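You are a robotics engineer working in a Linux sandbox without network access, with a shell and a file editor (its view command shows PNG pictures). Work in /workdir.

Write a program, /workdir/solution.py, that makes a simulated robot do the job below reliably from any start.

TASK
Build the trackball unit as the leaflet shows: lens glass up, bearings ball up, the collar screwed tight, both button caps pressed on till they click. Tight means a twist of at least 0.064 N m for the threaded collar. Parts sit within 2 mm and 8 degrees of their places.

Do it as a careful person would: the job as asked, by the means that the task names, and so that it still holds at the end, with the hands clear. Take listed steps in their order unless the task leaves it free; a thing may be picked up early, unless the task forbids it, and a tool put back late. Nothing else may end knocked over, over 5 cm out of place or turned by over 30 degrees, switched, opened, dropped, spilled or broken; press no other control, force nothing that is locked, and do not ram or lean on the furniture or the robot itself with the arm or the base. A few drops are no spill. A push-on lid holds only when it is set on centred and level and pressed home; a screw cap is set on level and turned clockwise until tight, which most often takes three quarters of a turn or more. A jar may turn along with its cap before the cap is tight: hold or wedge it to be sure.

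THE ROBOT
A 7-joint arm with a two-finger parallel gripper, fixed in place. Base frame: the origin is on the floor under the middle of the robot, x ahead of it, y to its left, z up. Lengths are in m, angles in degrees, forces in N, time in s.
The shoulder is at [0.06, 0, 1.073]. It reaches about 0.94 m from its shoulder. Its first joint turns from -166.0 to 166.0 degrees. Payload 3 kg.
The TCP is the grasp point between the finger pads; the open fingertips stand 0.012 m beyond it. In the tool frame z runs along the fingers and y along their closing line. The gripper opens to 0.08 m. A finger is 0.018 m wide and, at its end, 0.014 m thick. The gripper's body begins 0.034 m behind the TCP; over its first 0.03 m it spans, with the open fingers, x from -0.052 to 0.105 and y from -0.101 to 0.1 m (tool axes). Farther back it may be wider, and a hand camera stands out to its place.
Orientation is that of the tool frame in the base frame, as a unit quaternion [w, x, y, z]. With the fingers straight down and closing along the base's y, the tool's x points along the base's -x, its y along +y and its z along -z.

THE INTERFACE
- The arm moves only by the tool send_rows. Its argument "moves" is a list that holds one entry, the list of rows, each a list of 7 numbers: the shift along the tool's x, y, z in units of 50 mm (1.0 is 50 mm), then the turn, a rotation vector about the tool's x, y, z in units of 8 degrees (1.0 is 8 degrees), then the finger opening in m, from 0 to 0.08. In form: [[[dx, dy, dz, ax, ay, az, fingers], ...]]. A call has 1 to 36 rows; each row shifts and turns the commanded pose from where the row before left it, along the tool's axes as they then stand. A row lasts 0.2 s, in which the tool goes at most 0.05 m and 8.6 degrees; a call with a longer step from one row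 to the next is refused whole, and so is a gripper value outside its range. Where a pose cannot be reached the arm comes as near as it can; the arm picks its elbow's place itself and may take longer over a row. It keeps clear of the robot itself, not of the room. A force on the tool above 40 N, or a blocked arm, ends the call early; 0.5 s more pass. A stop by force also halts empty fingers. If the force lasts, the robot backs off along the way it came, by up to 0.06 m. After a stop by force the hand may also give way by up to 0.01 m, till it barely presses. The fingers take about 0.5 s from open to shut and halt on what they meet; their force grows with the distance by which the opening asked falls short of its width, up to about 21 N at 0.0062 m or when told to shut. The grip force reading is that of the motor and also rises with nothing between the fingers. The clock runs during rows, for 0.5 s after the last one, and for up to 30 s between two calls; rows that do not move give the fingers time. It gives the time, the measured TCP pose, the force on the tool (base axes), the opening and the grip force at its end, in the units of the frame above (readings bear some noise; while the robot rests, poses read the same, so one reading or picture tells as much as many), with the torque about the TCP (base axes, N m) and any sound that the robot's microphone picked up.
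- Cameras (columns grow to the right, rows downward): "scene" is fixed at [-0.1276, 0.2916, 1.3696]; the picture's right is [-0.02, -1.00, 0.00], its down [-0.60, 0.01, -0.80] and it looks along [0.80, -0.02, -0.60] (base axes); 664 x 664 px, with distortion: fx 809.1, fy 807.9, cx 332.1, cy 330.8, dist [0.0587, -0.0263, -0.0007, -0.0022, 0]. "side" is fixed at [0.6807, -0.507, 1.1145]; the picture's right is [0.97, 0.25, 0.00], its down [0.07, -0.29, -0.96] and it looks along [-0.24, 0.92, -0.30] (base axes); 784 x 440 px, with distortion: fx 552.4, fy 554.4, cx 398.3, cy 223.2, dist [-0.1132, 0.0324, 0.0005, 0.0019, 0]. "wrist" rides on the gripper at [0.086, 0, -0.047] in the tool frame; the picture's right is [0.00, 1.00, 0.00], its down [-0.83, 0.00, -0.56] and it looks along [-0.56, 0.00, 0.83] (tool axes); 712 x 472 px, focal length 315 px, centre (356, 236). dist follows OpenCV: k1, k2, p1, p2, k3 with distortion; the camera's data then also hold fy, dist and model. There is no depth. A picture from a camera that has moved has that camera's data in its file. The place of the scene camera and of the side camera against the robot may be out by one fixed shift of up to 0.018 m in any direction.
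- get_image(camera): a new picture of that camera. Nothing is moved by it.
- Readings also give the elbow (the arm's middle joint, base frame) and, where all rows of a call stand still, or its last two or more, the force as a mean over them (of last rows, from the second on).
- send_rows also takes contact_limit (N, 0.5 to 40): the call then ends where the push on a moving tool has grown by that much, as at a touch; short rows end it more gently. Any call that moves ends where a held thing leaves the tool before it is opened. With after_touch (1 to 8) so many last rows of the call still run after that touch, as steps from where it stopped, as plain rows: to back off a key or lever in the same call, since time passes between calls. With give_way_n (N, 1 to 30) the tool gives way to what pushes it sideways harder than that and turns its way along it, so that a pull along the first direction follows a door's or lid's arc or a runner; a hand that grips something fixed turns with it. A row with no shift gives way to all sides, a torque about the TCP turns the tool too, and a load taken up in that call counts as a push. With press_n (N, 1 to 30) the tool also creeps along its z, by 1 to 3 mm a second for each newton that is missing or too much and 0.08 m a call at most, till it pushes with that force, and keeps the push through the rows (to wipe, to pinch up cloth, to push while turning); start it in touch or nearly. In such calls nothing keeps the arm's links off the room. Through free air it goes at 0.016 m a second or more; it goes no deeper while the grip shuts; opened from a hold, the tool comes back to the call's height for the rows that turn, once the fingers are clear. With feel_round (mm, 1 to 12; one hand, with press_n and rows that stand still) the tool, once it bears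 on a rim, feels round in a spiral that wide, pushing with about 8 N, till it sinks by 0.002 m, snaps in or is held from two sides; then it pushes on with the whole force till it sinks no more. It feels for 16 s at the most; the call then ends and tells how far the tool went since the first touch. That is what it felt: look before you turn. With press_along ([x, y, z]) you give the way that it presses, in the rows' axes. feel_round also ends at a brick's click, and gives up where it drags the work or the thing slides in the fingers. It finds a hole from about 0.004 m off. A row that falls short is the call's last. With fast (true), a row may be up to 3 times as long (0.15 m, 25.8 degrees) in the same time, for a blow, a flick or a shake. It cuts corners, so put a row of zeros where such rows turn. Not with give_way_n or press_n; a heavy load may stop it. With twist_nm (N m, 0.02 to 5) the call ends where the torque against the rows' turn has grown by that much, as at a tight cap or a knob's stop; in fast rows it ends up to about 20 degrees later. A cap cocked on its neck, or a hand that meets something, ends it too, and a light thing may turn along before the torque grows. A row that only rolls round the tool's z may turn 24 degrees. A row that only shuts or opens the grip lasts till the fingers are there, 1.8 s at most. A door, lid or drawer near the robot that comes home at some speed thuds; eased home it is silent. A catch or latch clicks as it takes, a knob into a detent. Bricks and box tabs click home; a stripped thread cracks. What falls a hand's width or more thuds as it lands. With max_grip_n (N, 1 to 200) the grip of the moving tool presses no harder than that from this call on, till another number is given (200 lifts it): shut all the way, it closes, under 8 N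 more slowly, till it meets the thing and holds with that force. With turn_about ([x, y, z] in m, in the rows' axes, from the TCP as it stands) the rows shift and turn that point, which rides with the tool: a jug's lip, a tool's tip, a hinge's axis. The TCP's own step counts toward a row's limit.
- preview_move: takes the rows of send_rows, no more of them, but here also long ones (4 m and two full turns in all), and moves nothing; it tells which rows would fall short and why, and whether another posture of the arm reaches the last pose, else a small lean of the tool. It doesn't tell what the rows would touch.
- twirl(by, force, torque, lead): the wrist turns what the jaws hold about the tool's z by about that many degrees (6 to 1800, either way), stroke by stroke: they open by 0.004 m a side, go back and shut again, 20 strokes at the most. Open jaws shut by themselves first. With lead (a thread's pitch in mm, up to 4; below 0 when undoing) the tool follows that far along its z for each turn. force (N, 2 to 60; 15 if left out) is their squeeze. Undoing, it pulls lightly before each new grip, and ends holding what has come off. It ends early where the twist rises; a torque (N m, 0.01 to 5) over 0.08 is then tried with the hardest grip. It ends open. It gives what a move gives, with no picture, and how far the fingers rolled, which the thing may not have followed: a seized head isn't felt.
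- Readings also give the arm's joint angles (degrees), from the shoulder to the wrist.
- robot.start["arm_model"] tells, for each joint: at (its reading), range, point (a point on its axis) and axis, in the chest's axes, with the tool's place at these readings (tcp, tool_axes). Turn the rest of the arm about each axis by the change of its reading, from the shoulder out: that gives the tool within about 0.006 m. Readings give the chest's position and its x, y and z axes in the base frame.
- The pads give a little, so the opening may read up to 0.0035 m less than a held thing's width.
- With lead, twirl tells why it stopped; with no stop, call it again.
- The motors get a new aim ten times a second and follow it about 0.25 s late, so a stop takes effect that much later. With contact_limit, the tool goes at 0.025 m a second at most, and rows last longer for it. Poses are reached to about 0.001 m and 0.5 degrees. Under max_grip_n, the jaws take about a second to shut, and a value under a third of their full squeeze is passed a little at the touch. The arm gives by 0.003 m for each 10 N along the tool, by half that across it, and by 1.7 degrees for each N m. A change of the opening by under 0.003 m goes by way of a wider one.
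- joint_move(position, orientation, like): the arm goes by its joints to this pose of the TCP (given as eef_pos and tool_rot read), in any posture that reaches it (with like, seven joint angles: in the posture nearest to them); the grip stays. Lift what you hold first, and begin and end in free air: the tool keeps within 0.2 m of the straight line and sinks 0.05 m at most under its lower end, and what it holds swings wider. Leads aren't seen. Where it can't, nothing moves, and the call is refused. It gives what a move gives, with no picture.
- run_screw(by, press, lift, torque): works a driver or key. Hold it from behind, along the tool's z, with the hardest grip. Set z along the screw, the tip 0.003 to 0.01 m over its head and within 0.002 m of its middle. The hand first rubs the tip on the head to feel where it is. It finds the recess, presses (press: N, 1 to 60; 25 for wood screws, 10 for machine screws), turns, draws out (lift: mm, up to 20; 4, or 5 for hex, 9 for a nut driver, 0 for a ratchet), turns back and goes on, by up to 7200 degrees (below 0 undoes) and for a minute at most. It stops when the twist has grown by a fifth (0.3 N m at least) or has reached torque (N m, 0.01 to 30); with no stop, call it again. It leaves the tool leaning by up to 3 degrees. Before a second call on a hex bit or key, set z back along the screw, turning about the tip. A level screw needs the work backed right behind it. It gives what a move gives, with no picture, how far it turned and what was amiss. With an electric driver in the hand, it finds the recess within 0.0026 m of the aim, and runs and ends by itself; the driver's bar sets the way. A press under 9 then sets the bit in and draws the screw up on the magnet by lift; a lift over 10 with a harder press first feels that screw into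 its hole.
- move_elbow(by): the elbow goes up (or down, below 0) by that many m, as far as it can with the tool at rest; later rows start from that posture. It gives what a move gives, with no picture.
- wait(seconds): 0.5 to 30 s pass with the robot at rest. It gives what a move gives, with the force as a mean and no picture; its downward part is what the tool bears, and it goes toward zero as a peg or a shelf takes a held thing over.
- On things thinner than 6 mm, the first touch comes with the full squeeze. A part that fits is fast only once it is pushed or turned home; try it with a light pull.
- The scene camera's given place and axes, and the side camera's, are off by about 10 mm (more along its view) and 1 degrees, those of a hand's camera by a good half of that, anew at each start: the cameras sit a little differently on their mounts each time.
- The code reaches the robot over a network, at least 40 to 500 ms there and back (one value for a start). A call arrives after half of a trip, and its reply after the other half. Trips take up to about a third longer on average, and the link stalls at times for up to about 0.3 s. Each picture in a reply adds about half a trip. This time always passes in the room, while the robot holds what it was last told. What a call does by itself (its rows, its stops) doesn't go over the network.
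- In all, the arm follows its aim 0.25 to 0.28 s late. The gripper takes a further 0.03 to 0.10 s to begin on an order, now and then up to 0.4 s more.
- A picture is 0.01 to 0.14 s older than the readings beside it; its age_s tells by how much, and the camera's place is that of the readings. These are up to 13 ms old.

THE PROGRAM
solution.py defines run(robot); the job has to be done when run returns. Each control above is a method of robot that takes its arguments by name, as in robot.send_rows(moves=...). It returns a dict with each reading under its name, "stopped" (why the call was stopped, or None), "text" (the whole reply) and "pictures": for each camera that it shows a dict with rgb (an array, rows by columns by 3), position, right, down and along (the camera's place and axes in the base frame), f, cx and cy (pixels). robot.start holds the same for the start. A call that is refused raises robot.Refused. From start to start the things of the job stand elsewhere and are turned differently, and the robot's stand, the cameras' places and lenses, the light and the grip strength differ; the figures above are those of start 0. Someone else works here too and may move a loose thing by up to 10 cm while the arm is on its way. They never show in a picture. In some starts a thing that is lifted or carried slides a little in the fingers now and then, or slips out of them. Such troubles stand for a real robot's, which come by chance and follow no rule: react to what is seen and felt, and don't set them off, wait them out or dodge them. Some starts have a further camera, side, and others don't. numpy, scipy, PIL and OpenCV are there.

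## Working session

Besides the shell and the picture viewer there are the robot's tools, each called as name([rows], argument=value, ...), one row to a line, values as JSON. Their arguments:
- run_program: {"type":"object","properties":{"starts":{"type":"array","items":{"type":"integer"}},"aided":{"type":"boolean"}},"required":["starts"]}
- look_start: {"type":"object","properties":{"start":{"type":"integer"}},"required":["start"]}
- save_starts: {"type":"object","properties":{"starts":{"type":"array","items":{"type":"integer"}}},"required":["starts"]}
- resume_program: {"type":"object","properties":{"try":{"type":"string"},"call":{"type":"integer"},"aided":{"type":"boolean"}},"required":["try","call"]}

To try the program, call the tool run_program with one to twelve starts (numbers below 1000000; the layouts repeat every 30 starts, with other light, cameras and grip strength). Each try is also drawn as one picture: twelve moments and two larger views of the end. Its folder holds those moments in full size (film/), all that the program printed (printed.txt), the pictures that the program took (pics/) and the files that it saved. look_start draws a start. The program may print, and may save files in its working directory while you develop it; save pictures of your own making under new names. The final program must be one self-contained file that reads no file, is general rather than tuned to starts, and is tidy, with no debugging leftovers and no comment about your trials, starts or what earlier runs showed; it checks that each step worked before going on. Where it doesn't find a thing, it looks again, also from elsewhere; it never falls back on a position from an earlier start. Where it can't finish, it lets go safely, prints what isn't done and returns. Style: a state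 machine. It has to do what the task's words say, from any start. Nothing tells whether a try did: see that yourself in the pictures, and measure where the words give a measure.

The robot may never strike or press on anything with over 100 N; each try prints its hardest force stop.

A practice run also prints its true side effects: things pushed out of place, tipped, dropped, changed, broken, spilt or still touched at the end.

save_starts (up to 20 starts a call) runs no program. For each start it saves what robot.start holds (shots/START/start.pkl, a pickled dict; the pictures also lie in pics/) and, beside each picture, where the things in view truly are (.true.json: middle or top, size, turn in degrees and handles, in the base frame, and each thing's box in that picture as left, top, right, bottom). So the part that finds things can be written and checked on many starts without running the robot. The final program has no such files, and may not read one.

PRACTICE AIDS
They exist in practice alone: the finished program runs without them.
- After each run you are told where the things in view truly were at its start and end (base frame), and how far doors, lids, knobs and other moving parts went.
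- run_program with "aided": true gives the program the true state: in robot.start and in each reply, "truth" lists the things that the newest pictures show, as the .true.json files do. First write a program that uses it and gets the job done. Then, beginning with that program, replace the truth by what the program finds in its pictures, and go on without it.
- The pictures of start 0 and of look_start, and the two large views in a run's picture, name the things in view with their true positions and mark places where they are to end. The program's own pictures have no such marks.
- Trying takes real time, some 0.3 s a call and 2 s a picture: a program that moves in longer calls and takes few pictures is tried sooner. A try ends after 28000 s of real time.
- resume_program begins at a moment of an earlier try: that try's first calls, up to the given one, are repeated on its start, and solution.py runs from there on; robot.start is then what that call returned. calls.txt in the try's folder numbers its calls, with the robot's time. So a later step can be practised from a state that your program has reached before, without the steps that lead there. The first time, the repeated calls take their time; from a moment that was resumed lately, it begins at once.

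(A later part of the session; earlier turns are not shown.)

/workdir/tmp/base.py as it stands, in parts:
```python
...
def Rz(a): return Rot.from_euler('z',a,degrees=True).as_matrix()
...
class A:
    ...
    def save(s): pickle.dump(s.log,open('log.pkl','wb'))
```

run_program(starts=[0], aided=true)

```text
start 0: the program ran to its end; ended at 67 s after 64 calls; force stops 0; side effects: none; picture: runs/005_start0/film.png
truly, at the start (base frame, m): weighted foot middle [0.545, 0.311, 0.757], turned -52.0 degrees; blue sensor board middle [0.435, 0.516, 0.755], turned -22.0 degrees; bearing carrier middle [0.651, 0.224, 0.747], turned 173.0 degrees; lens barrel middle [0.408, 0.433, 0.751], turned 70.0 degrees; ball bearing unit middle [0.397, 0.292, 0.748], turned -163.0 degrees; ball bearing unit middle [0.549, 0.204, 0.748], turned 12.0 degrees; ball bearing unit middle [0.42, 0.27, 0.748], turned 105.0 degrees; red ball middle [0.364, 0.368, 0.757], turned 116.0 degrees; threaded collar middle [0.718, 0.269, 0.766], turned 57.0 degrees; button cap middle [0.759, 0.098, 0.746], turned -60.0 degrees; button cap middle [0.641, 0.374, 0.746], turned 42.0 degrees
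truly, at the end (base frame, m): weighted foot middle [0.545, 0.311, 0.757], turned -52.0 degrees; blue sensor board middle [0.435, 0.516, 0.755], turned -22.0 degrees; bearing carrier middle [0.651, 0.224, 0.747], turned 173.0 degrees; lens barrel middle [0.408, 0.433, 0.751], turned 70.0 degrees; ball bearing unit middle [0.397, 0.292, 0.748], turned -163.0 degrees; ball bearing unit middle [0.549, 0.204, 0.748], turned 12.0 degrees; ball bearing unit middle [0.42, 0.27, 0.748], turned 105.0 degrees; red ball middle [0.364, 0.368, 0.757], turned 116.0 degrees; threaded collar middle [0.718, 0.269, 0.766], turned 57.0 degrees; button cap middle [0.759, 0.098, 0.746], turned -60.0 degrees; button cap middle [0.641, 0.374, 0.746], turned 42.0 degrees
0, 1.3, 27.2, -0.5] 0.8
 [0, 0, -0.5] err [0.1 0.4 0.3] [0. 0. 0.] [2.0, 23.9, -1.5, 129.0, 1.3, 27.1, -0.5] 0.9
 [0, 0, -0.5] err [0.  0.4 0.9] [0. 0. 0.] [2.0, 23.9, -1.5, 129.0, 1.3, 27.1, -0.5] 0.8
 [0, 0, -0.5] err [0.  0.2 0.2] [0. 0. 0.] [2.0, 24.1, -1.5, 129.0, 1.3, 27.0, -0.5] 0.8
 [0, 0, 10] err [-0.3  0.3 -0.1] [ 0.   -0.11  0.  ] [2.0, 22.7, -1.5, 129.2, 1.2, 28.0, -0.5] 0.8
 [0, 0, -10] err [0.2 0.3 0.2] [0. 0. 0.] [2.0, 24.1, -1.5, 128.9, 1.3, 26.9, -0.5] 0.8
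 [0, 0, 10] err [-0.3  0.5  0.1] [0. 0. 0.] [2.0, 22.6, -1.5, 129.2, 1.2, 28.1, -0.5] 0.8
 [0, 0, -10] err [0.3 0.3 1.1] [0. 0. 0.] [2.0, 23.9, -1.5, 129.0, 1.3, 27.1, -0.5] 0.8
 [0, 0, 10] err [-0.5  0.4 -0.1] [ 0.   -0.11  0.  ] [2.0, 22.7, -1.5, 129.3, 1.2, 28.0, -0.5] 0.8
 [0, 0, -10] err [0.3 0.5 0.9] [ 0.   -0.11  0.  ] [1.9, 24.0, -1.5, 129.0, 1.3, 27.0, -0.5] 0.9
 [0, 0, 10] err [0.1 0.4 0.1] [ 0.   -0.11  0.  ] [2.0, 22.7, -1.5, 129.1, 1.2, 28.1, -0.5] 2.6
 [0, 0, -10] err [ 0.6  0.2 -0.2] [0. 0. 0.] [1.9, 24.2, -1.4, 128.8, 1.3, 27.0, -0.5] 2.6
 [0, 0, 10] err [0.3 0.4 0.9] [ 0.   -0.11  0.  ] [2.0, 22.6, -1.5, 129.1, 1.2, 28.2, -0.4] 2.6
 [0, 0, -10] err [ 0.   0.2 -0.1] [ 0.   -0.11  0.  ] [1.9, 24.1, -1.4, 129.0, 1.3, 26.9, -0.5] 2.6
 [0, 0, 10] err [ 0.7  0.4 -0.1] [0. 0. 0.] [2.0, 22.8, -1.5, 129.0, 1.2, 28.2, -0.4] 2.6
 [0, 0, -10] err [ 0.6  0.4 -0.1] [0. 0. 0.] [1.9, 24.2, -1.4, 128.8, 1.3, 27.0, -0.5] 2.6
 [0, 0, 10] err [-0.4  0.2 -0.1] [0. 0. 0.] [2.0, 22.7, -1.5, 129.3, 1.2, 28.0, -0.4] 1.0
 [0, 0, -10] err [ 0.7  0.1 -0.1] [0. 0. 0.] [1.9, 24.2, -1.4, 128.8, 1.3, 27.0, -0.5] 1.1
 [0, 0, 10] err [ 0.3  0.5 -0.4] [0. 0. 0.] [1.9, 22.8, -1.5, 129.1, 1.2, 28.1, -0.4] 1.0
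 [0, 0, -10] err [0.3 0.4 0.4] [ 0.   -0.11  0.  ] [1.9, 24.1, -1.4, 128.9, 1.2, 27.0, -0.5] 1.0
 [0, 0, -2] err [ 0.4  0.3 -0.2] [0. 0. 0.] [1.9, 24.4, -1.4, 128.8, 1.3, 26.7, -0.5] 0.8
 [0, 0, -2] err [ 0.2  0.2 -0. ] [0. 0. 0.] [1.9, 24.7, -1.4, 128.8, 1.3, 26.5, -0.5] 0.8
 [0, 0, -2] err [ 0.4  0.3 -0.1] [0. 0. 0.] [1.9, 25.0, -1.4, 128.7, 1.3, 26.3, -0.5] 0.8
 [0, 0, -2] err [ 0.3  0.3 -0.3] [0. 0. 0.] [1.9, 25.3, -1.4, 128.7, 1.3, 26.0, -0.5] 0.9
 [2, 0, 0] err [ 0.7  0.3 -0.1] [0. 0. 0.] [1.8, 25.5, -1.4, 128.2, 1.3, 26.2, -0.5] 0.8
 [2, 0, 0] err [ 0.3 -0.9 -0. ] [0. 0. 0.] [1.7, 25.7, -1.4, 127.8, 1.3, 26.4, -0.7] 0.8
 [2, 0, 0] err [ 0.4  0.3 -0.3] [0. 0. 0.] [1.8, 25.9, -1.4, 127.4, 1.3, 26.6, -0.5] 0.8
 [2, 0, 0] err [ 0.5  0.1 -0.3] [0. 0. 0.] [1.8, 26.2, -1.4, 127.0, 1.3, 26.8, -0.6] 0.8
```

```bash
cd /workdir; cat runs/005_start0/printed.txt
```

```text
 [  65.6  -50.7 -251.9] err [ 0.   0.7 -0.7] [0.   0.11 0.  ] [1.7, 23.7, -1.5, 128.9, 1.4, 27.6, -0.9] 2.0
 [0, 0, 0] err [ 0.   0.8 -0.6] [0. 0. 0.] [1.7, 23.6, -1.5, 129.0, 1.3, 27.3, -0.9] 1.4
 [0, 0, 0] err [ 0.   0.8 -0.7] [0. 0. 0.] [1.7, 23.6, -1.5, 129.0, 1.3, 27.3, -0.9] 1.4
 [0, 0, 0] err [ 0.   0.8 -0.7] [0. 0. 0.] [1.7, 23.6, -1.5, 129.0, 1.3, 27.3, -0.9] 1.5
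 [0.4, 0, 0] err [-0.4  0.8 -0.6] [0. 0. 0.] [1.7, 23.6, -1.5, 129.0, 1.3, 27.3, -0.9] 0.8
 [0.4, 0, 0] err [ 0.3  0.4 -0.7] [0. 0. 0.] [1.7, 23.7, -1.5, 128.8, 1.3, 27.4, -0.9] 0.8
 [0.4, 0, 0] err [-0.1  0.4 -0.7] [0. 0. 0.] [1.7, 23.7, -1.5, 128.8, 1.3, 27.4, -0.9] 0.8
 [0.4, 0, 0] err [0.3 0.4 0.5] [0. 0. 0.] [1.7, 23.7, -1.5, 128.6, 1.3, 27.6, -0.9] 0.8
 [0.4, 0, 0] err [-0.2  0.4  0.4] [0. 0. 0.] [1.7, 23.7, -1.5, 128.6, 1.3, 27.6, -0.9] 0.8
 [0.4, 0, 0] err [-0.5  0.4  0.4] [0. 0. 0.] [1.7, 23.7, -1.5, 128.6, 1.3, 27.6, -0.9] 0.8
 [0.4, 0, 0] err [0.2 0.3 0.5] [0. 0. 0.] [1.7, 23.8, -1.5, 128.4, 1.3, 27.7, -0.9] 0.8
 [0.4, 0, 0] err [-0.3  0.3  0.4] [0. 0. 0.] [1.7, 23.8, -1.5, 128.4, 1.3, 27.7, -0.9] 0.9
 [0.4, 0, 0] err [0.6 0.6 0.5] [0. 0. 0.] [1.7, 23.9, -1.5, 128.2, 1.3, 27.8, -0.9] 0.8
 [0.4, 0, 0] err [0.1 0.7 0.4] [0. 0. 0.] [1.7, 23.9, -1.5, 128.2, 1.3, 27.8, -0.9] 0.8
 [-0.4, 0, 0] err [0.6 0.7 0.4] [0. 0. 0.] [1.7, 23.9, -1.5, 128.2, 1.3, 27.8, -0.9] 0.8
 [-0.4, 0, 0] err [1.  0.7 0.4] [0. 0. 0.] [1.7, 23.9, -1.5, 128.2, 1.3, 27.8, -0.9] 0.8
 [-0.4, 0, 0] err [0.1 0.2 0.1] [0. 0. 0.] [1.7, 23.8, -1.5, 128.5, 1.3, 27.7, -0.9] 0.9
 [-0.4, 0, 0] err [0.7 0.2 0.2] [0. 0. 0.] [1.7, 23.8, -1.5, 128.4, 1.3, 27.7, -0.9] 0.8
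 [-0.4, 0, 0] err [-0.1  0.5  0.4] [0. 0. 0.] [1.7, 23.7, -1.5, 128.7, 1.3, 27.6, -0.9] 0.8
 [-0.4, 0, 0] err [0.5 0.5 0.5] [0. 0. 0.] [1.7, 23.7, -1.5, 128.6, 1.3, 27.6, -0.9] 0.8
 [-0.4, 0, 0] err [0.8 0.5 0.4] [0. 0. 0.] [1.7, 23.7, -1.5, 128.6, 1.3, 27.6, -0.9] 0.8
 [-0.4, 0, 0] err [-0.1  0.4  0.2] [0. 0. 0.] [1.7, 23.6, -1.5, 128.9, 1.3, 27.5, -0.9] 0.8
 [-0.4, 0, 0] err [0.4 0.3 0.2] [0. 0. 0.] [1.7, 23.6, -1.5, 128.9, 1.3, 27.5, -0.9] 0.8
 [-0.4, 0, 0] err [0.8 0.4 0.2] [0. 0. 0.] [1.7, 23.6, -1.5, 128.9, 1.3, 27.5, -0.9] 0.9
 [0, 0.4, 0] err [ 0.8 -0.1  0.2] [0. 0. 0.] [1.7, 23.6, -1.5, 128.9, 1.3, 27.5, -0.9] 0.8
 [0, 0.4, 0] err [ 0.8 -0.5  0.2] [0. 0. 0.] [1.7, 23.6, -1.5, 128.9, 1.3, 27.5, -0.9] 0.8
 [0, 0.4, 0] err [-0.2  0.4  0.5] [0. 0. 0.] [1.8, 23.5, -1.5, 129.1, 1.3, 27.4, -0.7] 0.8
 [0, 0.4, 0] err [-0.2 -0.1  0.5] [0. 0. 0.] [1.8, 23.5, -1.5, 129.1, 1.3, 27.4, -0.7] 0.8
 [0, 0.4, 0] err [-0.1  0.6  0.2] [0. 0. 0.] [1.9, 23.5, -1.5, 129.1, 1.3, 27.4, -0.6] 0.8
 [0, 0.4, 0] err [-0.2  0.1  0.2] [0. 0. 0.] [1.9, 23.5, -1.5, 129.1, 1.3, 27.4, -0.6] 0.8
 [0, 0.4, 0] err [-0.2 -0.3  0.2] [0. 0. 0.] [1.9, 23.5, -1.5, 129.1, 1.3, 27.4, -0.6] 0.8
 [0, 0.4, 0] err [0.  0.4 0.4] [0. 0. 0.] [2.0, 23.5, -1.5, 129.1, 1.3, 27.4, -0.5] 0.9
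 [0, 0, -0.5] err [-0.1  0.3  0.9] [0. 0. 0.] [2.0, 23.5, -1.5, 129.1, 1.3, 27.4, -0.5] 0.8
 [0, 0, -0.5] err [-0.1  0.3 -0. ] [0. 0. 0.] [2.0, 23.6, -1.5, 129.0, 1.3, 27.3, -0.5] 0.8
 [0, 0, -0.5] err [-0.2  0.3  0.6] [0. 0. 0.] [2.0, 23.6, -1.5, 129.0, 1.3, 27.3, -0.5] 0.8
 [0, 0, -0.5] err [-0.1  0.2  0.1] [0. 0. 0.] [2.0, 23.8, -1.5, 129.0, 1.3, 27.2, -0.5] 0.8
 [0, 0, -0.5] err [-0.2  0.2  0.7] [0. 0. 0.] [2.0, 23.8, -1.5, 129.0, 1.3, 27.2, -0.5] 0.8
 [0, 0, -0.5] err [0.1 0.4 0.3] [0. 0. 0.] [2.0, 23.9, -1.5, 129.0, 1.3, 27.1, -0.5] 0.9
 [0, 0, -0.5] err [0.  0.4 0.9] [0. 0. 0.] [2.0, 23.9, -1.5, 129.0, 1.3, 27.1, -0.5] 0.8
 [0, 0, -0.5] err [0.  0.2 0.2] [0. 0. 0.] [2.0, 24.1, -1.5, 129.0, 1.3, 27.0, -0.5] 0.8
 [0, 0, 10] err [-0.3  0.3 -0.1] [ 0.   -0.11  0.  ] [2.0, 22.7, -1.5, 129.2, 1.2, 28.0, -0.5] 0.8
 [0, 0, -10] err [0.2 0.3 0.2] [0. 0. 0.] [2.0, 24.1, -1.5, 128.9, 1.3, 26.9, -0.5] 0.8
 [0, 0, 10] err [-0.3  0.5  0.1] [0. 0. 0.] [2.0, 22.6, -1.5, 129.2, 1.2, 28.1, -0.5] 0.8
 [0, 0, -10] err [0.3 0.3 1.1] [0. 0. 0.] [2.0, 23.9, -1.5, 129.0, 1.3, 27.1, -0.5] 0.8
 [0, 0, 10] err [-0.5  0.4 -0.1] [ 0.   -0.11  0.  ] [2.0, 22.7, -1.5, 129.3, 1.2, 28.0, -0.5] 0.8
 [0, 0, -10] err [0.3 0.5 0.9] [ 0.   -0.11  0.  ] [1.9, 24.0, -1.5, 129.0, 1.3, 27.0, -0.5] 0.9
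 [0, 0, 10] err [0.1 0.4 0.1] [ 0.   -0.11  0.  ] [2.0, 22.7, -1.5, 129.1, 1.2, 28.1, -0.5] 2.6
 [0, 0, -10] err [ 0.6  0.2 -0.2] [0. 0. 0.] [1.9, 24.2, -1.4, 128.8, 1.3, 27.0, -0.5] 2.6
 [0, 0, 10] err [0.3 0.4 0.9] [ 0.   -0.11  0.  ] [2.0, 22.6, -1.5, 129.1, 1.2, 28.2, -0.4] 2.6
 [0, 0, -10] err [ 0.   0.2 -0.1] [ 0.   -0.11  0.  ] [1.9, 24.1, -1.4, 129.0, 1.3, 26.9, -0.5] 2.6
 [0, 0, 10] err [ 0.7  0.4 -0.1] [0. 0. 0.] [2.0, 22.8, -1.5, 129.0, 1.2, 28.2, -0.4] 2.6
 [0, 0, -10] err [ 0.6  0.4 -0.1] [0. 0. 0.] [1.9, 24.2, -1.4, 128.8, 1.3, 27.0, -0.5] 2.6
 [0, 0, 10] err [-0.4  0.2 -0.1] [0. 0. 0.] [2.0, 22.7, -1.5, 129.3, 1.2, 28.0, -0.4] 1.0
 [0, 0, -10] err [ 0.7  0.1 -0.1] [0. 0. 0.] [1.9, 24.2, -1.4, 128.8, 1.3, 27.0, -0.5] 1.1
 [0, 0, 10] err [ 0.3  0.5 -0.4] [0. 0. 0.] [1.9, 22.8, -1.5, 129.1, 1.2, 28.1, -0.4] 1.0
 [0, 0, -10] err [0.3 0.4 0.4] [ 0.   -0.11  0.  ] [1.9, 24.1, -1.4, 128.9, 1.2, 27.0, -0.5] 1.0
 [0, 0, -2] err [ 0.4  0.3 -0.2] [0. 0. 0.] [1.9, 24.4, -1.4, 128.8, 1.3, 26.7, -0.5] 0.8
 [0, 0, -2] err [ 0.2  0.2 -0. ] [0. 0. 0.] [1.9, 24.7, -1.4, 128.8, 1.3, 26.5, -0.5] 0.8
 [0, 0, -2] err [ 0.4  0.3 -0.1] [0. 0. 0.] [1.9, 25.0, -1.4, 128.7, 1.3, 26.3, -0.5] 0.8
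 [0, 0, -2] err [ 0.3  0.3 -0.3] [0. 0. 0.] [1.9, 25.3, -1.4, 128.7, 1.3, 26.0, -0.5] 0.9
 [2, 0, 0] err [ 0.7  0.3 -0.1] [0. 0. 0.] [1.8, 25.5, -1.4, 128.2, 1.3, 26.2, -0.5] 0.8
 [2, 0, 0] err [ 0.3 -0.9 -0. ] [0. 0. 0.] [1.7, 25.7, -1.4, 127.8, 1.3, 26.4, -0.7] 0.8
 [2, 0, 0] err [ 0.4  0.3 -0.3] [0. 0. 0.] [1.8, 25.9, -1.4, 127.4, 1.3, 26.6, -0.5] 0.8
 [2, 0, 0] err [ 0.5  0.1 -0.3] [0. 0. 0.] [1.8, 26.2, -1.4, 127.0, 1.3, 26.8, -0.6] 0.8
```

View /workdir/tmp/a.png

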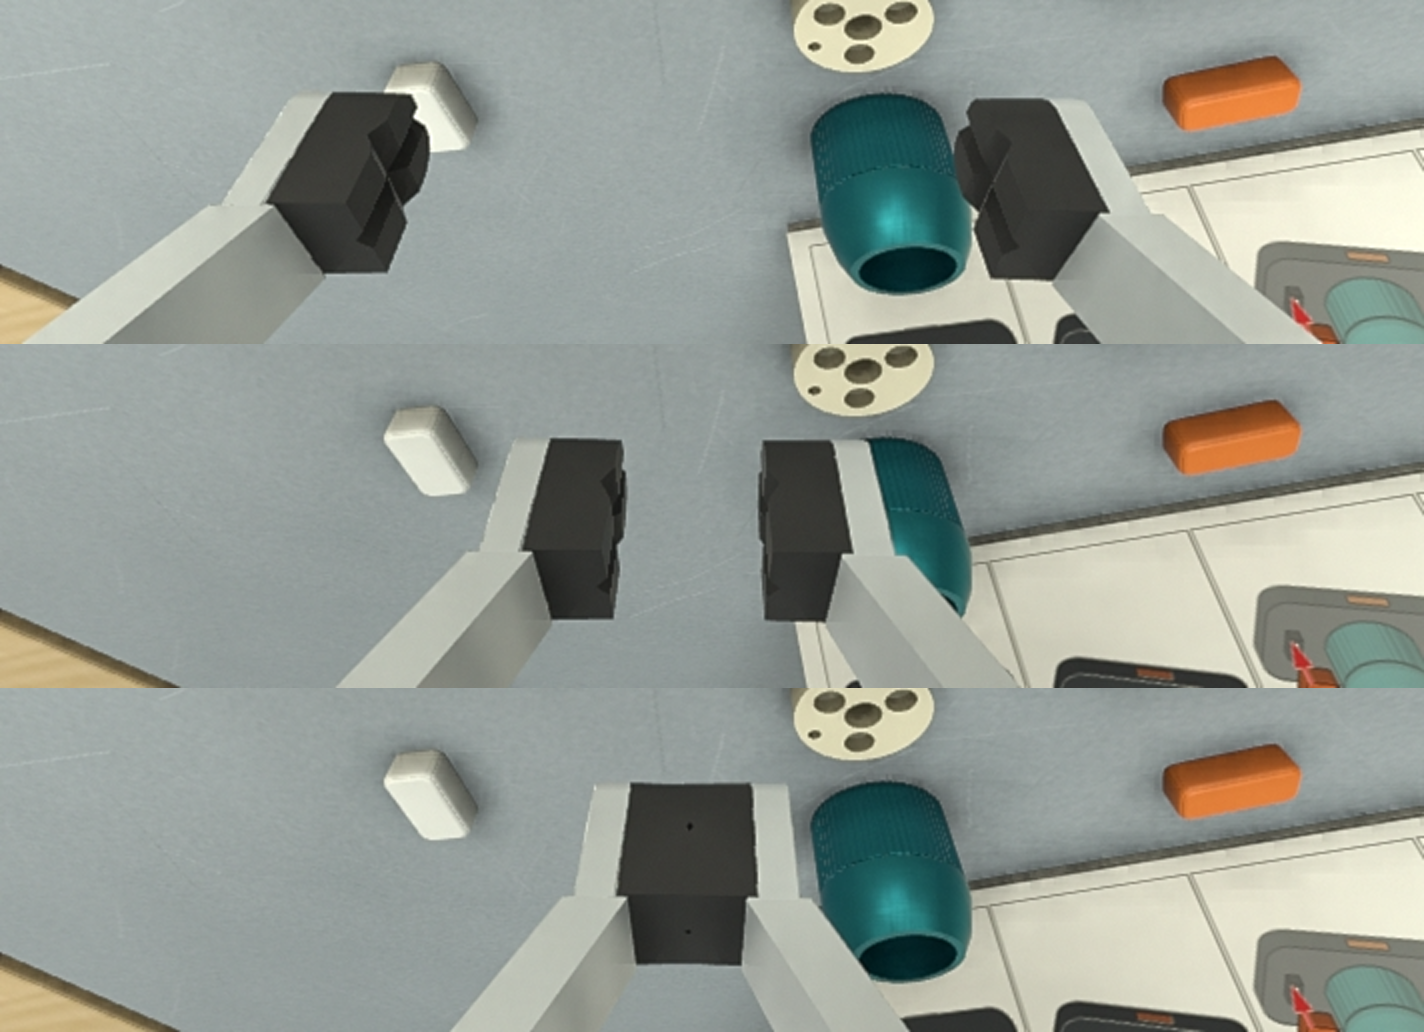

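```bash
cd /workdir; cat > tmp/geo.py <<'E'
import pickle,cv2,numpy as np
from scipy.optimize import least_squares
from scipy.spatial.transform import Rotation as Rot
from scipy import ndimage as ndi
exec(open('/workdir/tmp/base.py').read())
L=pickle.load(open('/workdir/runs/004_start0/log.pkl','rb'))
def cam(l,k):
    p=l['pic']; Rc=np.array([p['right'],p['down'],p['along']]).T
    u,_,vt=np.linalg.svd(Rc); Rc=u@vt
    return p['position']+Rc@k[:3], Rc@Rot.from_rotvec(k[3:6]).as_matrix(), p['f']*(1+(k[6] if len(k)>6 else 0))
def proj(l,k,P):
    c,R,f=cam(l,k); q=(P-c)@R
    return q[...,:2]/q[...,2:]*f+[356,236]
def rect(l,k,c,z,yaw,half=(.03,.03),res=1e-4):
    x,y=np.meshgrid(np.arange(-half[0],half[0],res),-np.arange(-half[1],half[1],res))
    P=np.stack([x,y,0*x],-1)@Rz(yaw).T+[c[0],c[1],z]
    uv=proj(l,k,P).astype(np.float32)
    return cv2.remap(l['pic']['rgb'],uv[...,0],uv[...,1],cv2.INTER_CUBIC)[:,:,::-1]
E
cat > tmp/g1.py <<'E'
exec(open('/workdir/tmp/geo.py').read())
F=[l for l in L if l['tag']=='foot']
k=np.zeros(6)
P=np.array([[-.047,-.005,0],[.047,-.005,0]])@Rz(-52).T+[.545,.311,.764]
obs=[]
for l in F:
    g=l['pic']['rgb'].astype(float).mean(2)
    th=g-cv2.morphologyEx(g,cv2.MORPH_OPEN,np.ones((15,15)))
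    lab,n=ndi.label((th>90)&(ndi.minimum_filter(g,15)<35))
    cs=np.array(ndi.center_of_mass(th,lab,range(1,n+1)))[:,::-1]; ar=ndi.sum(lab>0,lab,range(1,n+1))
    cs=cs[ar>25]
    uv=proj(l,k,P); o=[cs[np.argmin(np.linalg.norm(cs-u,axis=1))] for u in uv]
    obs.append(o); print((np.array(o)-uv).round(1).ravel())
obs=np.array(obs)
def res(x): return np.concatenate([(proj(l,x[:6],x[6:].reshape(2,3))-o).ravel() for l,o in zip(F,obs)])
r=least_squares(res,np.r_[k,P.ravel()],loss='soft_l1',x_scale=1e-3)
print(r.x[:3]*1000,np.degrees(r.x[3:6]),r.x[6:].reshape(2,3),np.linalg.norm(r.x[6:9]-r.x[9:]));print(res(r.x).round(2))
k=r.x[:6]; np.save('/workdir/tmp/k0.npy',k)
C=[l for l in L if l['tag']=='carrier'];B=[l for l in L if l['tag']=='board']
a=np.hstack([rect(C[2],k,[.651,.224],.754,173),rect(B[2],k,[.435,.516],.7545,-22),rect(F[2],k,[.545,.311],.764,-52)])
b=np.hstack([rect(F[2],k,[.545,.311],.756,-52,(.09,.045))])
cv2.imwrite('/workdir/tmp/a.png',np.vstack([a,b[:,:a.shape[1]]]))
E
python3 tmp/g1.py
```

```text
[-4.9 -5.8 -6.3 -2.2]
[-5.3 -3.6 -7.7 -0.6]
[  -4.3   -1.3 -160.4   15.7]
[-4.4 -2.7 -8.2 -5.2]
[-6.3 -2.2 -6.4 -7. ]
[-6.9 -1.6 -4.9 -4.3]
[-7.2 -3.8 -3.5 -2.3]
[-7.  -4.6 -3.2 -3.6]
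[ 0.36045214  0.21653329 -7.2122623 ] [-0.27827866  0.95115342 -2.02722316] [[0.50903545 0.34647393 0.76220757]
 [0.57333364 0.26847121 0.76242548]] 0.10108773514935337
[-2.1000e-01 -2.0000e-02  6.0000e-02 -4.0000e-02  6.6000e-01  9.0000e-02
  7.0000e-01  2.7000e-01 -7.6000e-01  9.0000e-02  1.5177e+02 -1.8860e+01
 -1.4000e-01  2.2000e-01 -2.3000e-01  1.9000e-01  9.0000e-02 -3.6000e-01
 -4.0000e-02 -2.3000e-01  1.5000e-01  4.0000e-01 -6.6000e-01 -6.2000e-01
 -3.7000e-01  1.0200e+00 -2.0000e-01  5.0000e-02 -6.0000e-02 -1.1000e-01
  2.0000e-02  3.1000e-01]
```

View /workdir/tmp/a.png

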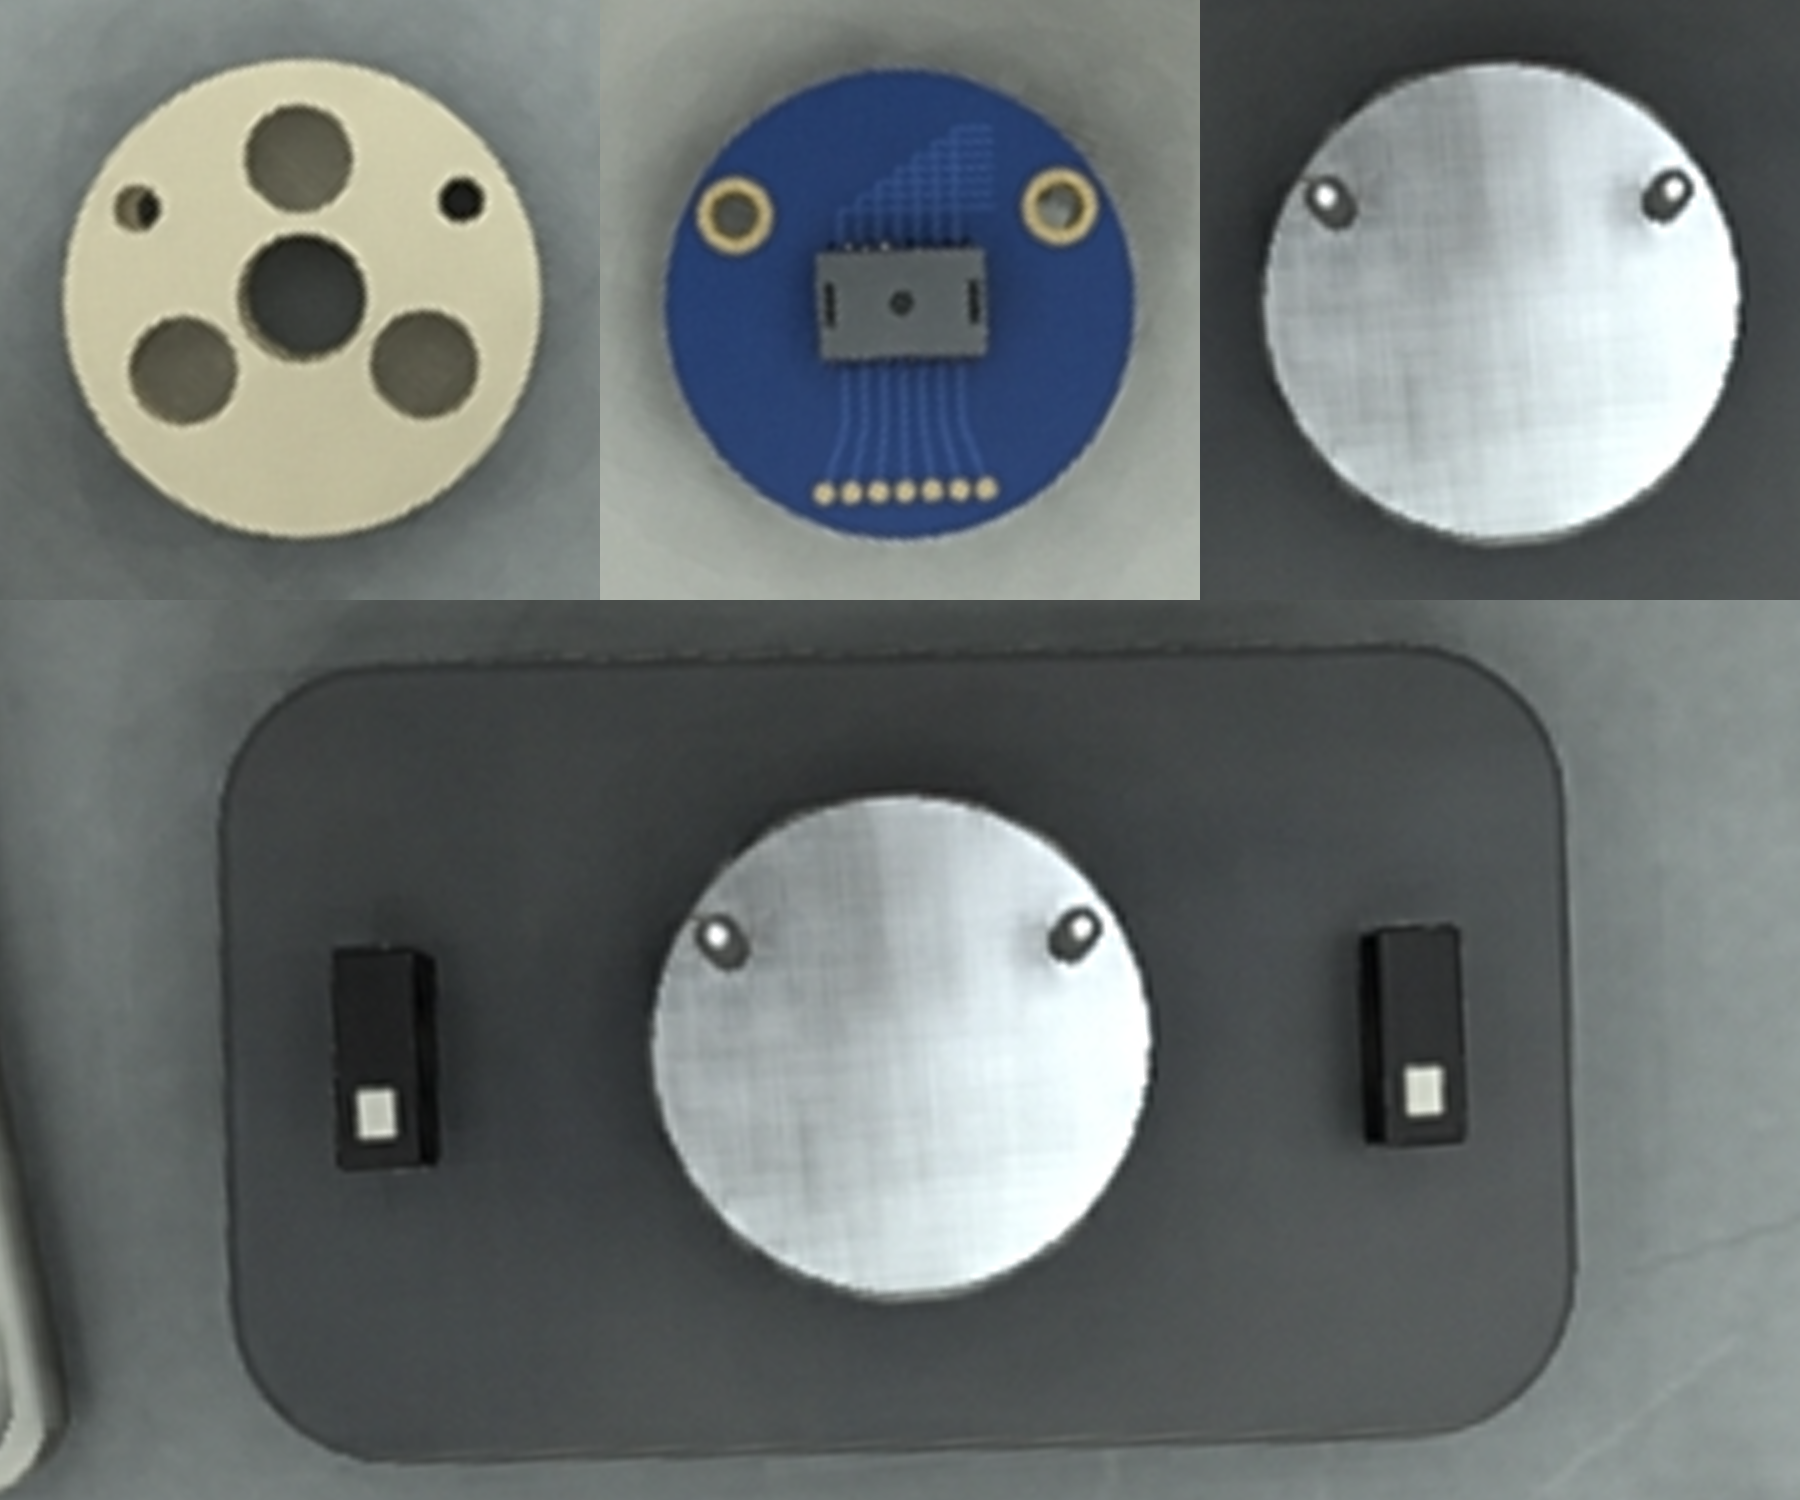

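```bash
cd /workdir; cat > tmp/g2.py <<'E'
exec(open('/workdir/tmp/g1.py').read().split('def res')[0].replace("print((np","0 and print((np"))
W=np.ones((8,2,1)); W[2,1]=0
for n in (6,7):
    def res(x): return np.concatenate([((proj(l,x[6:]*1e-3,x[:6].reshape(2,3)*1e-3)-o)*w).ravel() for l,o,w in zip(F,obs,W)])
    r=least_squares(res,np.r_[P.ravel()*1000,np.zeros(n)])
    print(r.x[6:9],np.degrees(r.x[9:12]/1000),r.x[12:],r.x[:6].reshape(2,3),np.linalg.norm(r.x[:3]-r.x[3:6]));print(res(r.x).round(2))
    if n==6: np.save('/workdir/tmp/k0.npy',r.x[6:]/1000)
E
python3 tmp/g2.py
```

```text
[ 2.74894276  1.52280001 -5.1769806 ] [ 0.0945347   0.12580004 -0.81310168] [] [[510.43029121 346.79192749 762.58838837]
 [571.75966985 268.43700932 762.73498141]] 99.50280084497838
[-0.38 -0.14  0.04  0.07  0.88 -0.01  0.41 -0.31 -0.48  0.01  0.   -0.
 -0.25  0.09  0.1   0.06  0.25 -0.12  0.14 -0.27  0.02  0.35 -0.21 -0.57
 -0.11  0.36 -0.06  0.2   0.05  0.08 -0.29  0.28]
[  2.71360431   1.54635783 -10.90292384] [ 0.09407797  0.14745709 -0.88173722] [18.33673016] [[509.81338002 347.34354631 762.43810768]
 [572.26391347 267.76355289 762.60178069]] 101.15864407027343
[-0.4   0.01 -0.04  0.15  0.9  -0.01  0.42 -0.27 -0.46  0.    0.   -0.
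 -0.21 -0.03  0.11 -0.08  0.27 -0.07  0.12 -0.13  0.04  0.38 -0.21 -0.57
 -0.11  0.36 -0.01  0.16 -0.05 -0.03 -0.29  0.16]
```

```bash
cd /workdir; cat > tmp/edge.py <<'E'
exec(open('/workdir/tmp/geo.py').read())
def circ(c,r,n=36,a0=0,a1=360):
    a=np.radians(np.linspace(a0,a1,n,endpoint=False)+(a1-a0)/n/2)
    return np.c_[c[0]+r*np.cos(a),c[1]+r*np.sin(a),np.full(n,c[2]),-np.sin(a),np.cos(a),0*a]
def line(p,q,n=8,m=0.1):
    p=np.array(p,float);q=np.array(q,float); t=np.linspace(m,1-m,n)[:,None]
    return np.c_[p+t*(q-p),np.tile((q-p)/np.linalg.norm(q-p),(n,1))]
def pol(r,a): return np.array([r*np.cos(np.radians(a)),r*np.sin(np.radians(a))])
def measure(l,k,S,rng):
    img=l.setdefault('img',l['pic']['rgb'].astype(np.float32))
    uv=proj(l,k,S[:,:3]); t=proj(l,k,S[:,:3]+1e-4*S[:,3:6])-uv; t/=np.linalg.norm(t,axis=1)[:,None]; n=np.c_[-t[:,1],t[:,0]]
    s=np.arange(-rng-1,rng+1.01,0.25)
    pr=0
    for o in (-1,0,1):
        q=(uv[:,None]+s[None,:,None]*n[:,None]+o*0.7*t[:,None]).astype(np.float32)
        pr=pr+cv2.remap(img,q[...,0],q[...,1],cv2.INTER_CUBIC)/3
    g=np.linalg.norm(ndi.gaussian_filter1d(pr,2.5,axis=1,order=1),axis=2)*4
    sc=g*np.exp(-0.5*(s/(rng*0.8))**2); pk=(g>=np.roll(g,1,1))&(g>=np.roll(g,-1,1)); sc[~pk]=0; sc[:,:3]=0; sc[:,-3:]=0
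    i=np.clip(sc.argmax(1),1,len(s)-2); r=np.arange(len(i))
    a,b,c=g[r,i-1],g[r,i],g[r,i+1]
    d=s[i]+0.25*np.clip(0.5*(a-c)/np.minimum(a-2*b+c,-1e-6),-1,1)
    return uv+d[:,None]*n,n,(sc[r,i]>0)*np.clip(b/12,0,1)
def fit(views,model,x,kf,rngs=(6,4,2.5,2,2),show=None,verbose=True):
    x=np.array(x,float)
    for rng in rngs:
        M=[measure(l,kf(x),model(x,l),rng) for l in views]
        def res(x): return np.concatenate([((proj(l,kf(x),model(x,l)[:,:3])-m[0])*m[1]).sum(1)*m[2] for l,m in zip(views,M)])
        r=least_squares(res,x,loss='cauchy',f_scale=max(0.25,rng/8),max_nfev=20); x=r.x
    e=res(x)
    if verbose: print('mad',np.median(abs(e)).round(3),'inl',(abs(e)<0.6).mean().round(2))
    if show:
        out=[]
        for l in views[:8]:
            uv=proj(l,kf(x),model(x,l)[:,:3]); c=(uv.max(0)+uv.min(0))/2; h=show
            A=np.array([[1,0,h-c[0]+.0],[0,1,h-c[1]]])*(240/h)
            im=cv2.warpAffine(l['pic']['rgb'][:,:,::-1].copy(),A,(480,480),flags=cv2.INTER_CUBIC)
            for u in uv: cv2.circle(im,tuple(((A@[*u,1])*16).astype(int)),20,(0,0,255),-1,cv2.LINE_AA,4)
            out.append(im)
        while len(out)%4: out.append(out[0]*0)
        cv2.imwrite('/workdir/tmp/a.png',np.vstack([np.hstack(out[i:i+4]) for i in range(0,len(out),4)]))
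    return x
def place(S,x):
    R=Rz(x[3]); return np.c_[(S[:,:3]@R.T+x[:3])/1000,S[:,3:6]@R.T]
def V(tag): return [l for l in L if l['tag']==tag]
E
cat > tmp/g3.py <<'E'
exec(open('/workdir/tmp/edge.py').read())
k0=np.load('/workdir/tmp/k0.npy')
def car(x,l):
    R,rc,rb,Rb,rp,Rp,ap=x[4:11]
    S=[circ([0,0,0],R,72),circ([0,0,0],rc)]+[circ([*pol(Rb,a),0],rb) for a in (90,210,330)]+[circ([*pol(Rp,a),0],rp,18) for a in (ap,180-ap)]
    return place(np.vstack(S),x)
x=[651,224,754,173,22,6.2,5.2,13.2,2.3,17.5,30]
x=fit(V('carrier'),car,x,lambda x:k0); print(x.round(2))
for n in (7,6):
    y=fit(V('carrier'),car,np.r_[x,k0*1000,np.zeros(n-6)],lambda x:x[11:]/1000,show=70); print(y.round(2))
k1=y[11:]/1000; np.save('/workdir/tmp/k1.npy',k1)
for l in V('carrier'):
    z=fit([l],lambda x,l:car(np.r_[x,y[4:11]],l),y[:4],lambda x:k1,verbose=False); print((z-y[:4]).round(2),end=' ')
    z=fit([l],lambda x,l:car(np.r_[x[:2],y[2],x[2],y[4:11]],l),y[[0,1,3]],lambda x:k1,verbose=False); print((z-y[[0,1,3]]).round(2))
def brd(x,l):
    R,ro,ri,Rp,ap=x[4:9]
    S=[circ([0,0,0],R,72)]+[circ([*pol(Rp,a),0],r,18) for a in (ap,180-ap) for r in (ro,ri)]
    return place(np.vstack(S),x)
x=fit(V('board'),brd,[435,516,754.6,-22,22,3.6,2.3,17.5,30],lambda x:k1); print(x.round(2))
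y=fit(V('board'),brd,np.r_[x,k1*1000],lambda x:x[9:]/1000); print(y.round(2))
E
python3 tmp/g3.py
```

```text
mad 0.181 inl 0.99
[651.22 223.87 753.87 173.27  23.54   6.36   5.33  13.76   2.2   18.53
  30.06]
mad 0.128 inl 0.99
[ 6.5122e+02  2.2391e+02  7.5390e+02  1.7309e+02  2.0860e+01  5.6400e+00
  4.7300e+00  1.2190e+01  1.9600e+00  1.6420e+01  3.0010e+01  1.8800e+00
  9.5000e-01  1.3690e+01 -1.7100e+00  5.2900e+00 -1.0380e+01  1.2000e-01]
mad 0.128 inl 0.99
[651.22 223.91 753.9  173.09  20.86   5.64   4.73  12.19   1.96  16.42
  30.01   1.88   0.94  13.7   -1.72   5.29 -10.37]
[0.04 0.03 0.08 0.  ] [ 0.08 -0.01  0.01]
[-0.05 -0.04  0.18 -0.02] [-0.04 -0.05 -0.02]
[-0.05  0.02 -0.15 -0.02] [-0.06  0.01 -0.02]
[-0.04  0.01 -0.    0.01] [-0.04  0.01  0.01]
[-0.02  0.05  0.02 -0.02] [-0.03  0.06 -0.02]
[ 0.15  0.   -0.17 -0.02] [ 0.16 -0.01 -0.02]
[-0.1  -0.09 -0.01 -0.04] [-0.1  -0.09 -0.04]
[-0.05  0.02 -0.4  -0.05] [ 0.2   0.1  -0.04]
mad 0.152 inl 0.94
[434.94 515.66 754.42 -21.8   20.54   3.24   3.24  16.41  29.95]
mad 0.116 inl 0.95
[ 4.3492e+02  5.1556e+02  7.5449e+02 -2.0720e+01  2.3550e+01  3.7100e+00
  3.7100e+00  1.8810e+01  2.9930e+01  9.4000e-01  3.9000e-01 -7.7900e+00
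 -4.9700e+00  1.2800e+01 -2.7610e+01]
```

```bash
cd /workdir; cat > tmp/g4.py <<'E'
exec(open('/workdir/tmp/g3.py').read().split('x=[651')[0])
x0=np.array([651.22,223.87,753.87,173.27,22,6.0,5.0,13,2.1,17.3,30.0])
k=np.array([2,1,2,-1.7,5.3,-10.4])/1000
vs=[]
for l in L:
    uv=proj(l,k,car(x0,l)[:,:3]); c,R,f=cam(l,k)
    if ((x0[:3]/1000-c)@R[:,2])>0.05 and uv[:,0].min()>10 and uv[:,0].max()<700 and uv[:,1].min()>10 and uv[:,1].max()<338: vs.append(l); print(l['tag'],uv.mean(0).round(),np.ptp(uv,axis=0).round())
for n in (7,6):
    y=fit(vs,car,np.r_[x0,k*1000,np.zeros(n-6)],lambda x:x[11:]/1000,rngs=(6,6,4,4,3,2,2),show=70); print(y.round(2).tolist())
k1=y[11:]/1000; np.save('/workdir/tmp/k1.npy',k1)
for l in vs:
    z=fit([l],lambda x,l:car(np.r_[x[:2],y[2],x[2],y[4:11]],l),y[[0,1,3]],lambda x:k1,verbose=False); print((z-y[[0,1,3]]).round(2))
E
python3 tmp/g4.py
```

```text
foot [ 97. 274.] [83. 81.]
foot [115. 257.] [83. 60.]
foot [580. 103.] [84. 87.]
carrier [345. 235.] [88. 73.]
carrier [349. 237.] [87. 87.]
carrier [349. 231.] [88. 88.]
carrier [349. 232.] [88. 73.]
carrier [351. 232.] [88. 73.]
carrier [352. 231.] [88. 88.]
carrier [352. 236.] [88. 88.]
carrier [353. 235.] [88. 73.]
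collar [446.  94.] [88. 93.]
fingers [429. 311.] [68. 46.]
fingers [429. 311.] [68. 46.]
fingers [429. 311.] [68. 46.]
fingers [429. 311.] [68. 46.]
fingers [429. 311.] [68. 46.]
mad 0.111 inl 1.0
[651.26, 223.89, 753.83, 173.12, 22.26, 5.99, 5.02, 13.01, 2.06, 17.52, 30.0, 2.55, 0.27, 1.8, -5.99, 1.9, -12.23, 14.06]
mad 0.113 inl 1.0
[651.24, 223.9, 753.84, 173.11, 22.25, 5.99, 5.01, 13.0, 2.05, 17.51, 30.0, 2.62, 0.63, 4.21, -3.75, 1.47, -12.07]
[-0.04  0.02 -0.08]
[-0.03 -0.2  -0.07]
[ 0.06 -0.    0.04]
[ 0.05 -0.09 -0.  ]
[-0.01 -0.04  0.06]
[-0.15  0.02  0.04]
[-0.06  0.05  0.02]
[-0.06  0.09 -0.01]
[ 0.15 -0.03  0.03]
[-0.14 -0.1   0.03]
[ 0.16  0.09 -0.04]
[0.13 0.1  0.02]
[-0.04  0.   -0.  ]
[-0.05 -0.01 -0.03]
[ 0.04  0.01 -0.05]
[-0.05 -0.01 -0.04]
[ 0.04  0.02 -0.04]
```

```bash
cd /workdir; sed -i "s|img=l.setdefault('img',l\['pic'\]\['rgb'\].astype(np.float32))|img=l.setdefault('img',(255*(l['pic']['rgb']/255.)**GAM).astype(np.float32))|; s|^def circ|GAM=2.2\ndef circ|; s|np.clip(b/12,0,1)|np.clip(b/2,0,1)|" tmp/edge.py; python3 tmp/g4.py | grep -A1 mad; cat > tmp/g5.py <<'E'
exec(open('/workdir/tmp/edge.py').read())
k1=np.load('/workdir/tmp/k1.npy')
def rectm(c,hx,hy,n=4):
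    P=[np.array(c)+[a*hx,b*hy,0] for a,b in((-1,-1),(1,-1),(1,1),(-1,1))]
    return np.vstack([line(P[i],P[(i+1)%4],n,0.25) for i in range(4)])
def foot(x,l):
    px,py,hx,hy,zb,Rb,zs,sx,sy,yb=x[4:14]
    S=[rectm([s*px,py,0],hx,hy) for s in(-1,1)]+[circ([0,yb,zb],Rb,72)]
    return place(np.vstack(S),x)
x=fit(V('foot'),foot,[545,311,762.7,-52,49,-5.5,1.8,2.4,1,22.5,-1,4,10,0],lambda x:k1,rngs=(4,3,2,2),show=130); print(x.round(2).tolist())
E
python3 tmp/g5.py
```

```text
mad 0.103 inl 1.0
[651.25, 223.89, 753.83, 173.13, 22.22, 6.08, 5.09, 13.0, 2.17, 17.51, 29.99, 2.55, 0.28, 1.87, -5.93, 1.9, -12.24, 13.77]
mad 0.105 inl 1.0
[651.23, 223.89, 753.84, 173.12, 22.21, 6.08, 5.09, 13.0, 2.17, 17.5, 29.99, 2.61, 0.63, 4.22, -3.76, 1.5, -12.07]
mad 0.197 inl 0.93
[1865.56, 1338.84, 762.77, -52.09, 48.57, -1678.29, 0.0, 2.03, 0.94, 22.05, -1.0, 4.0, 10.0, -1673.19]
```

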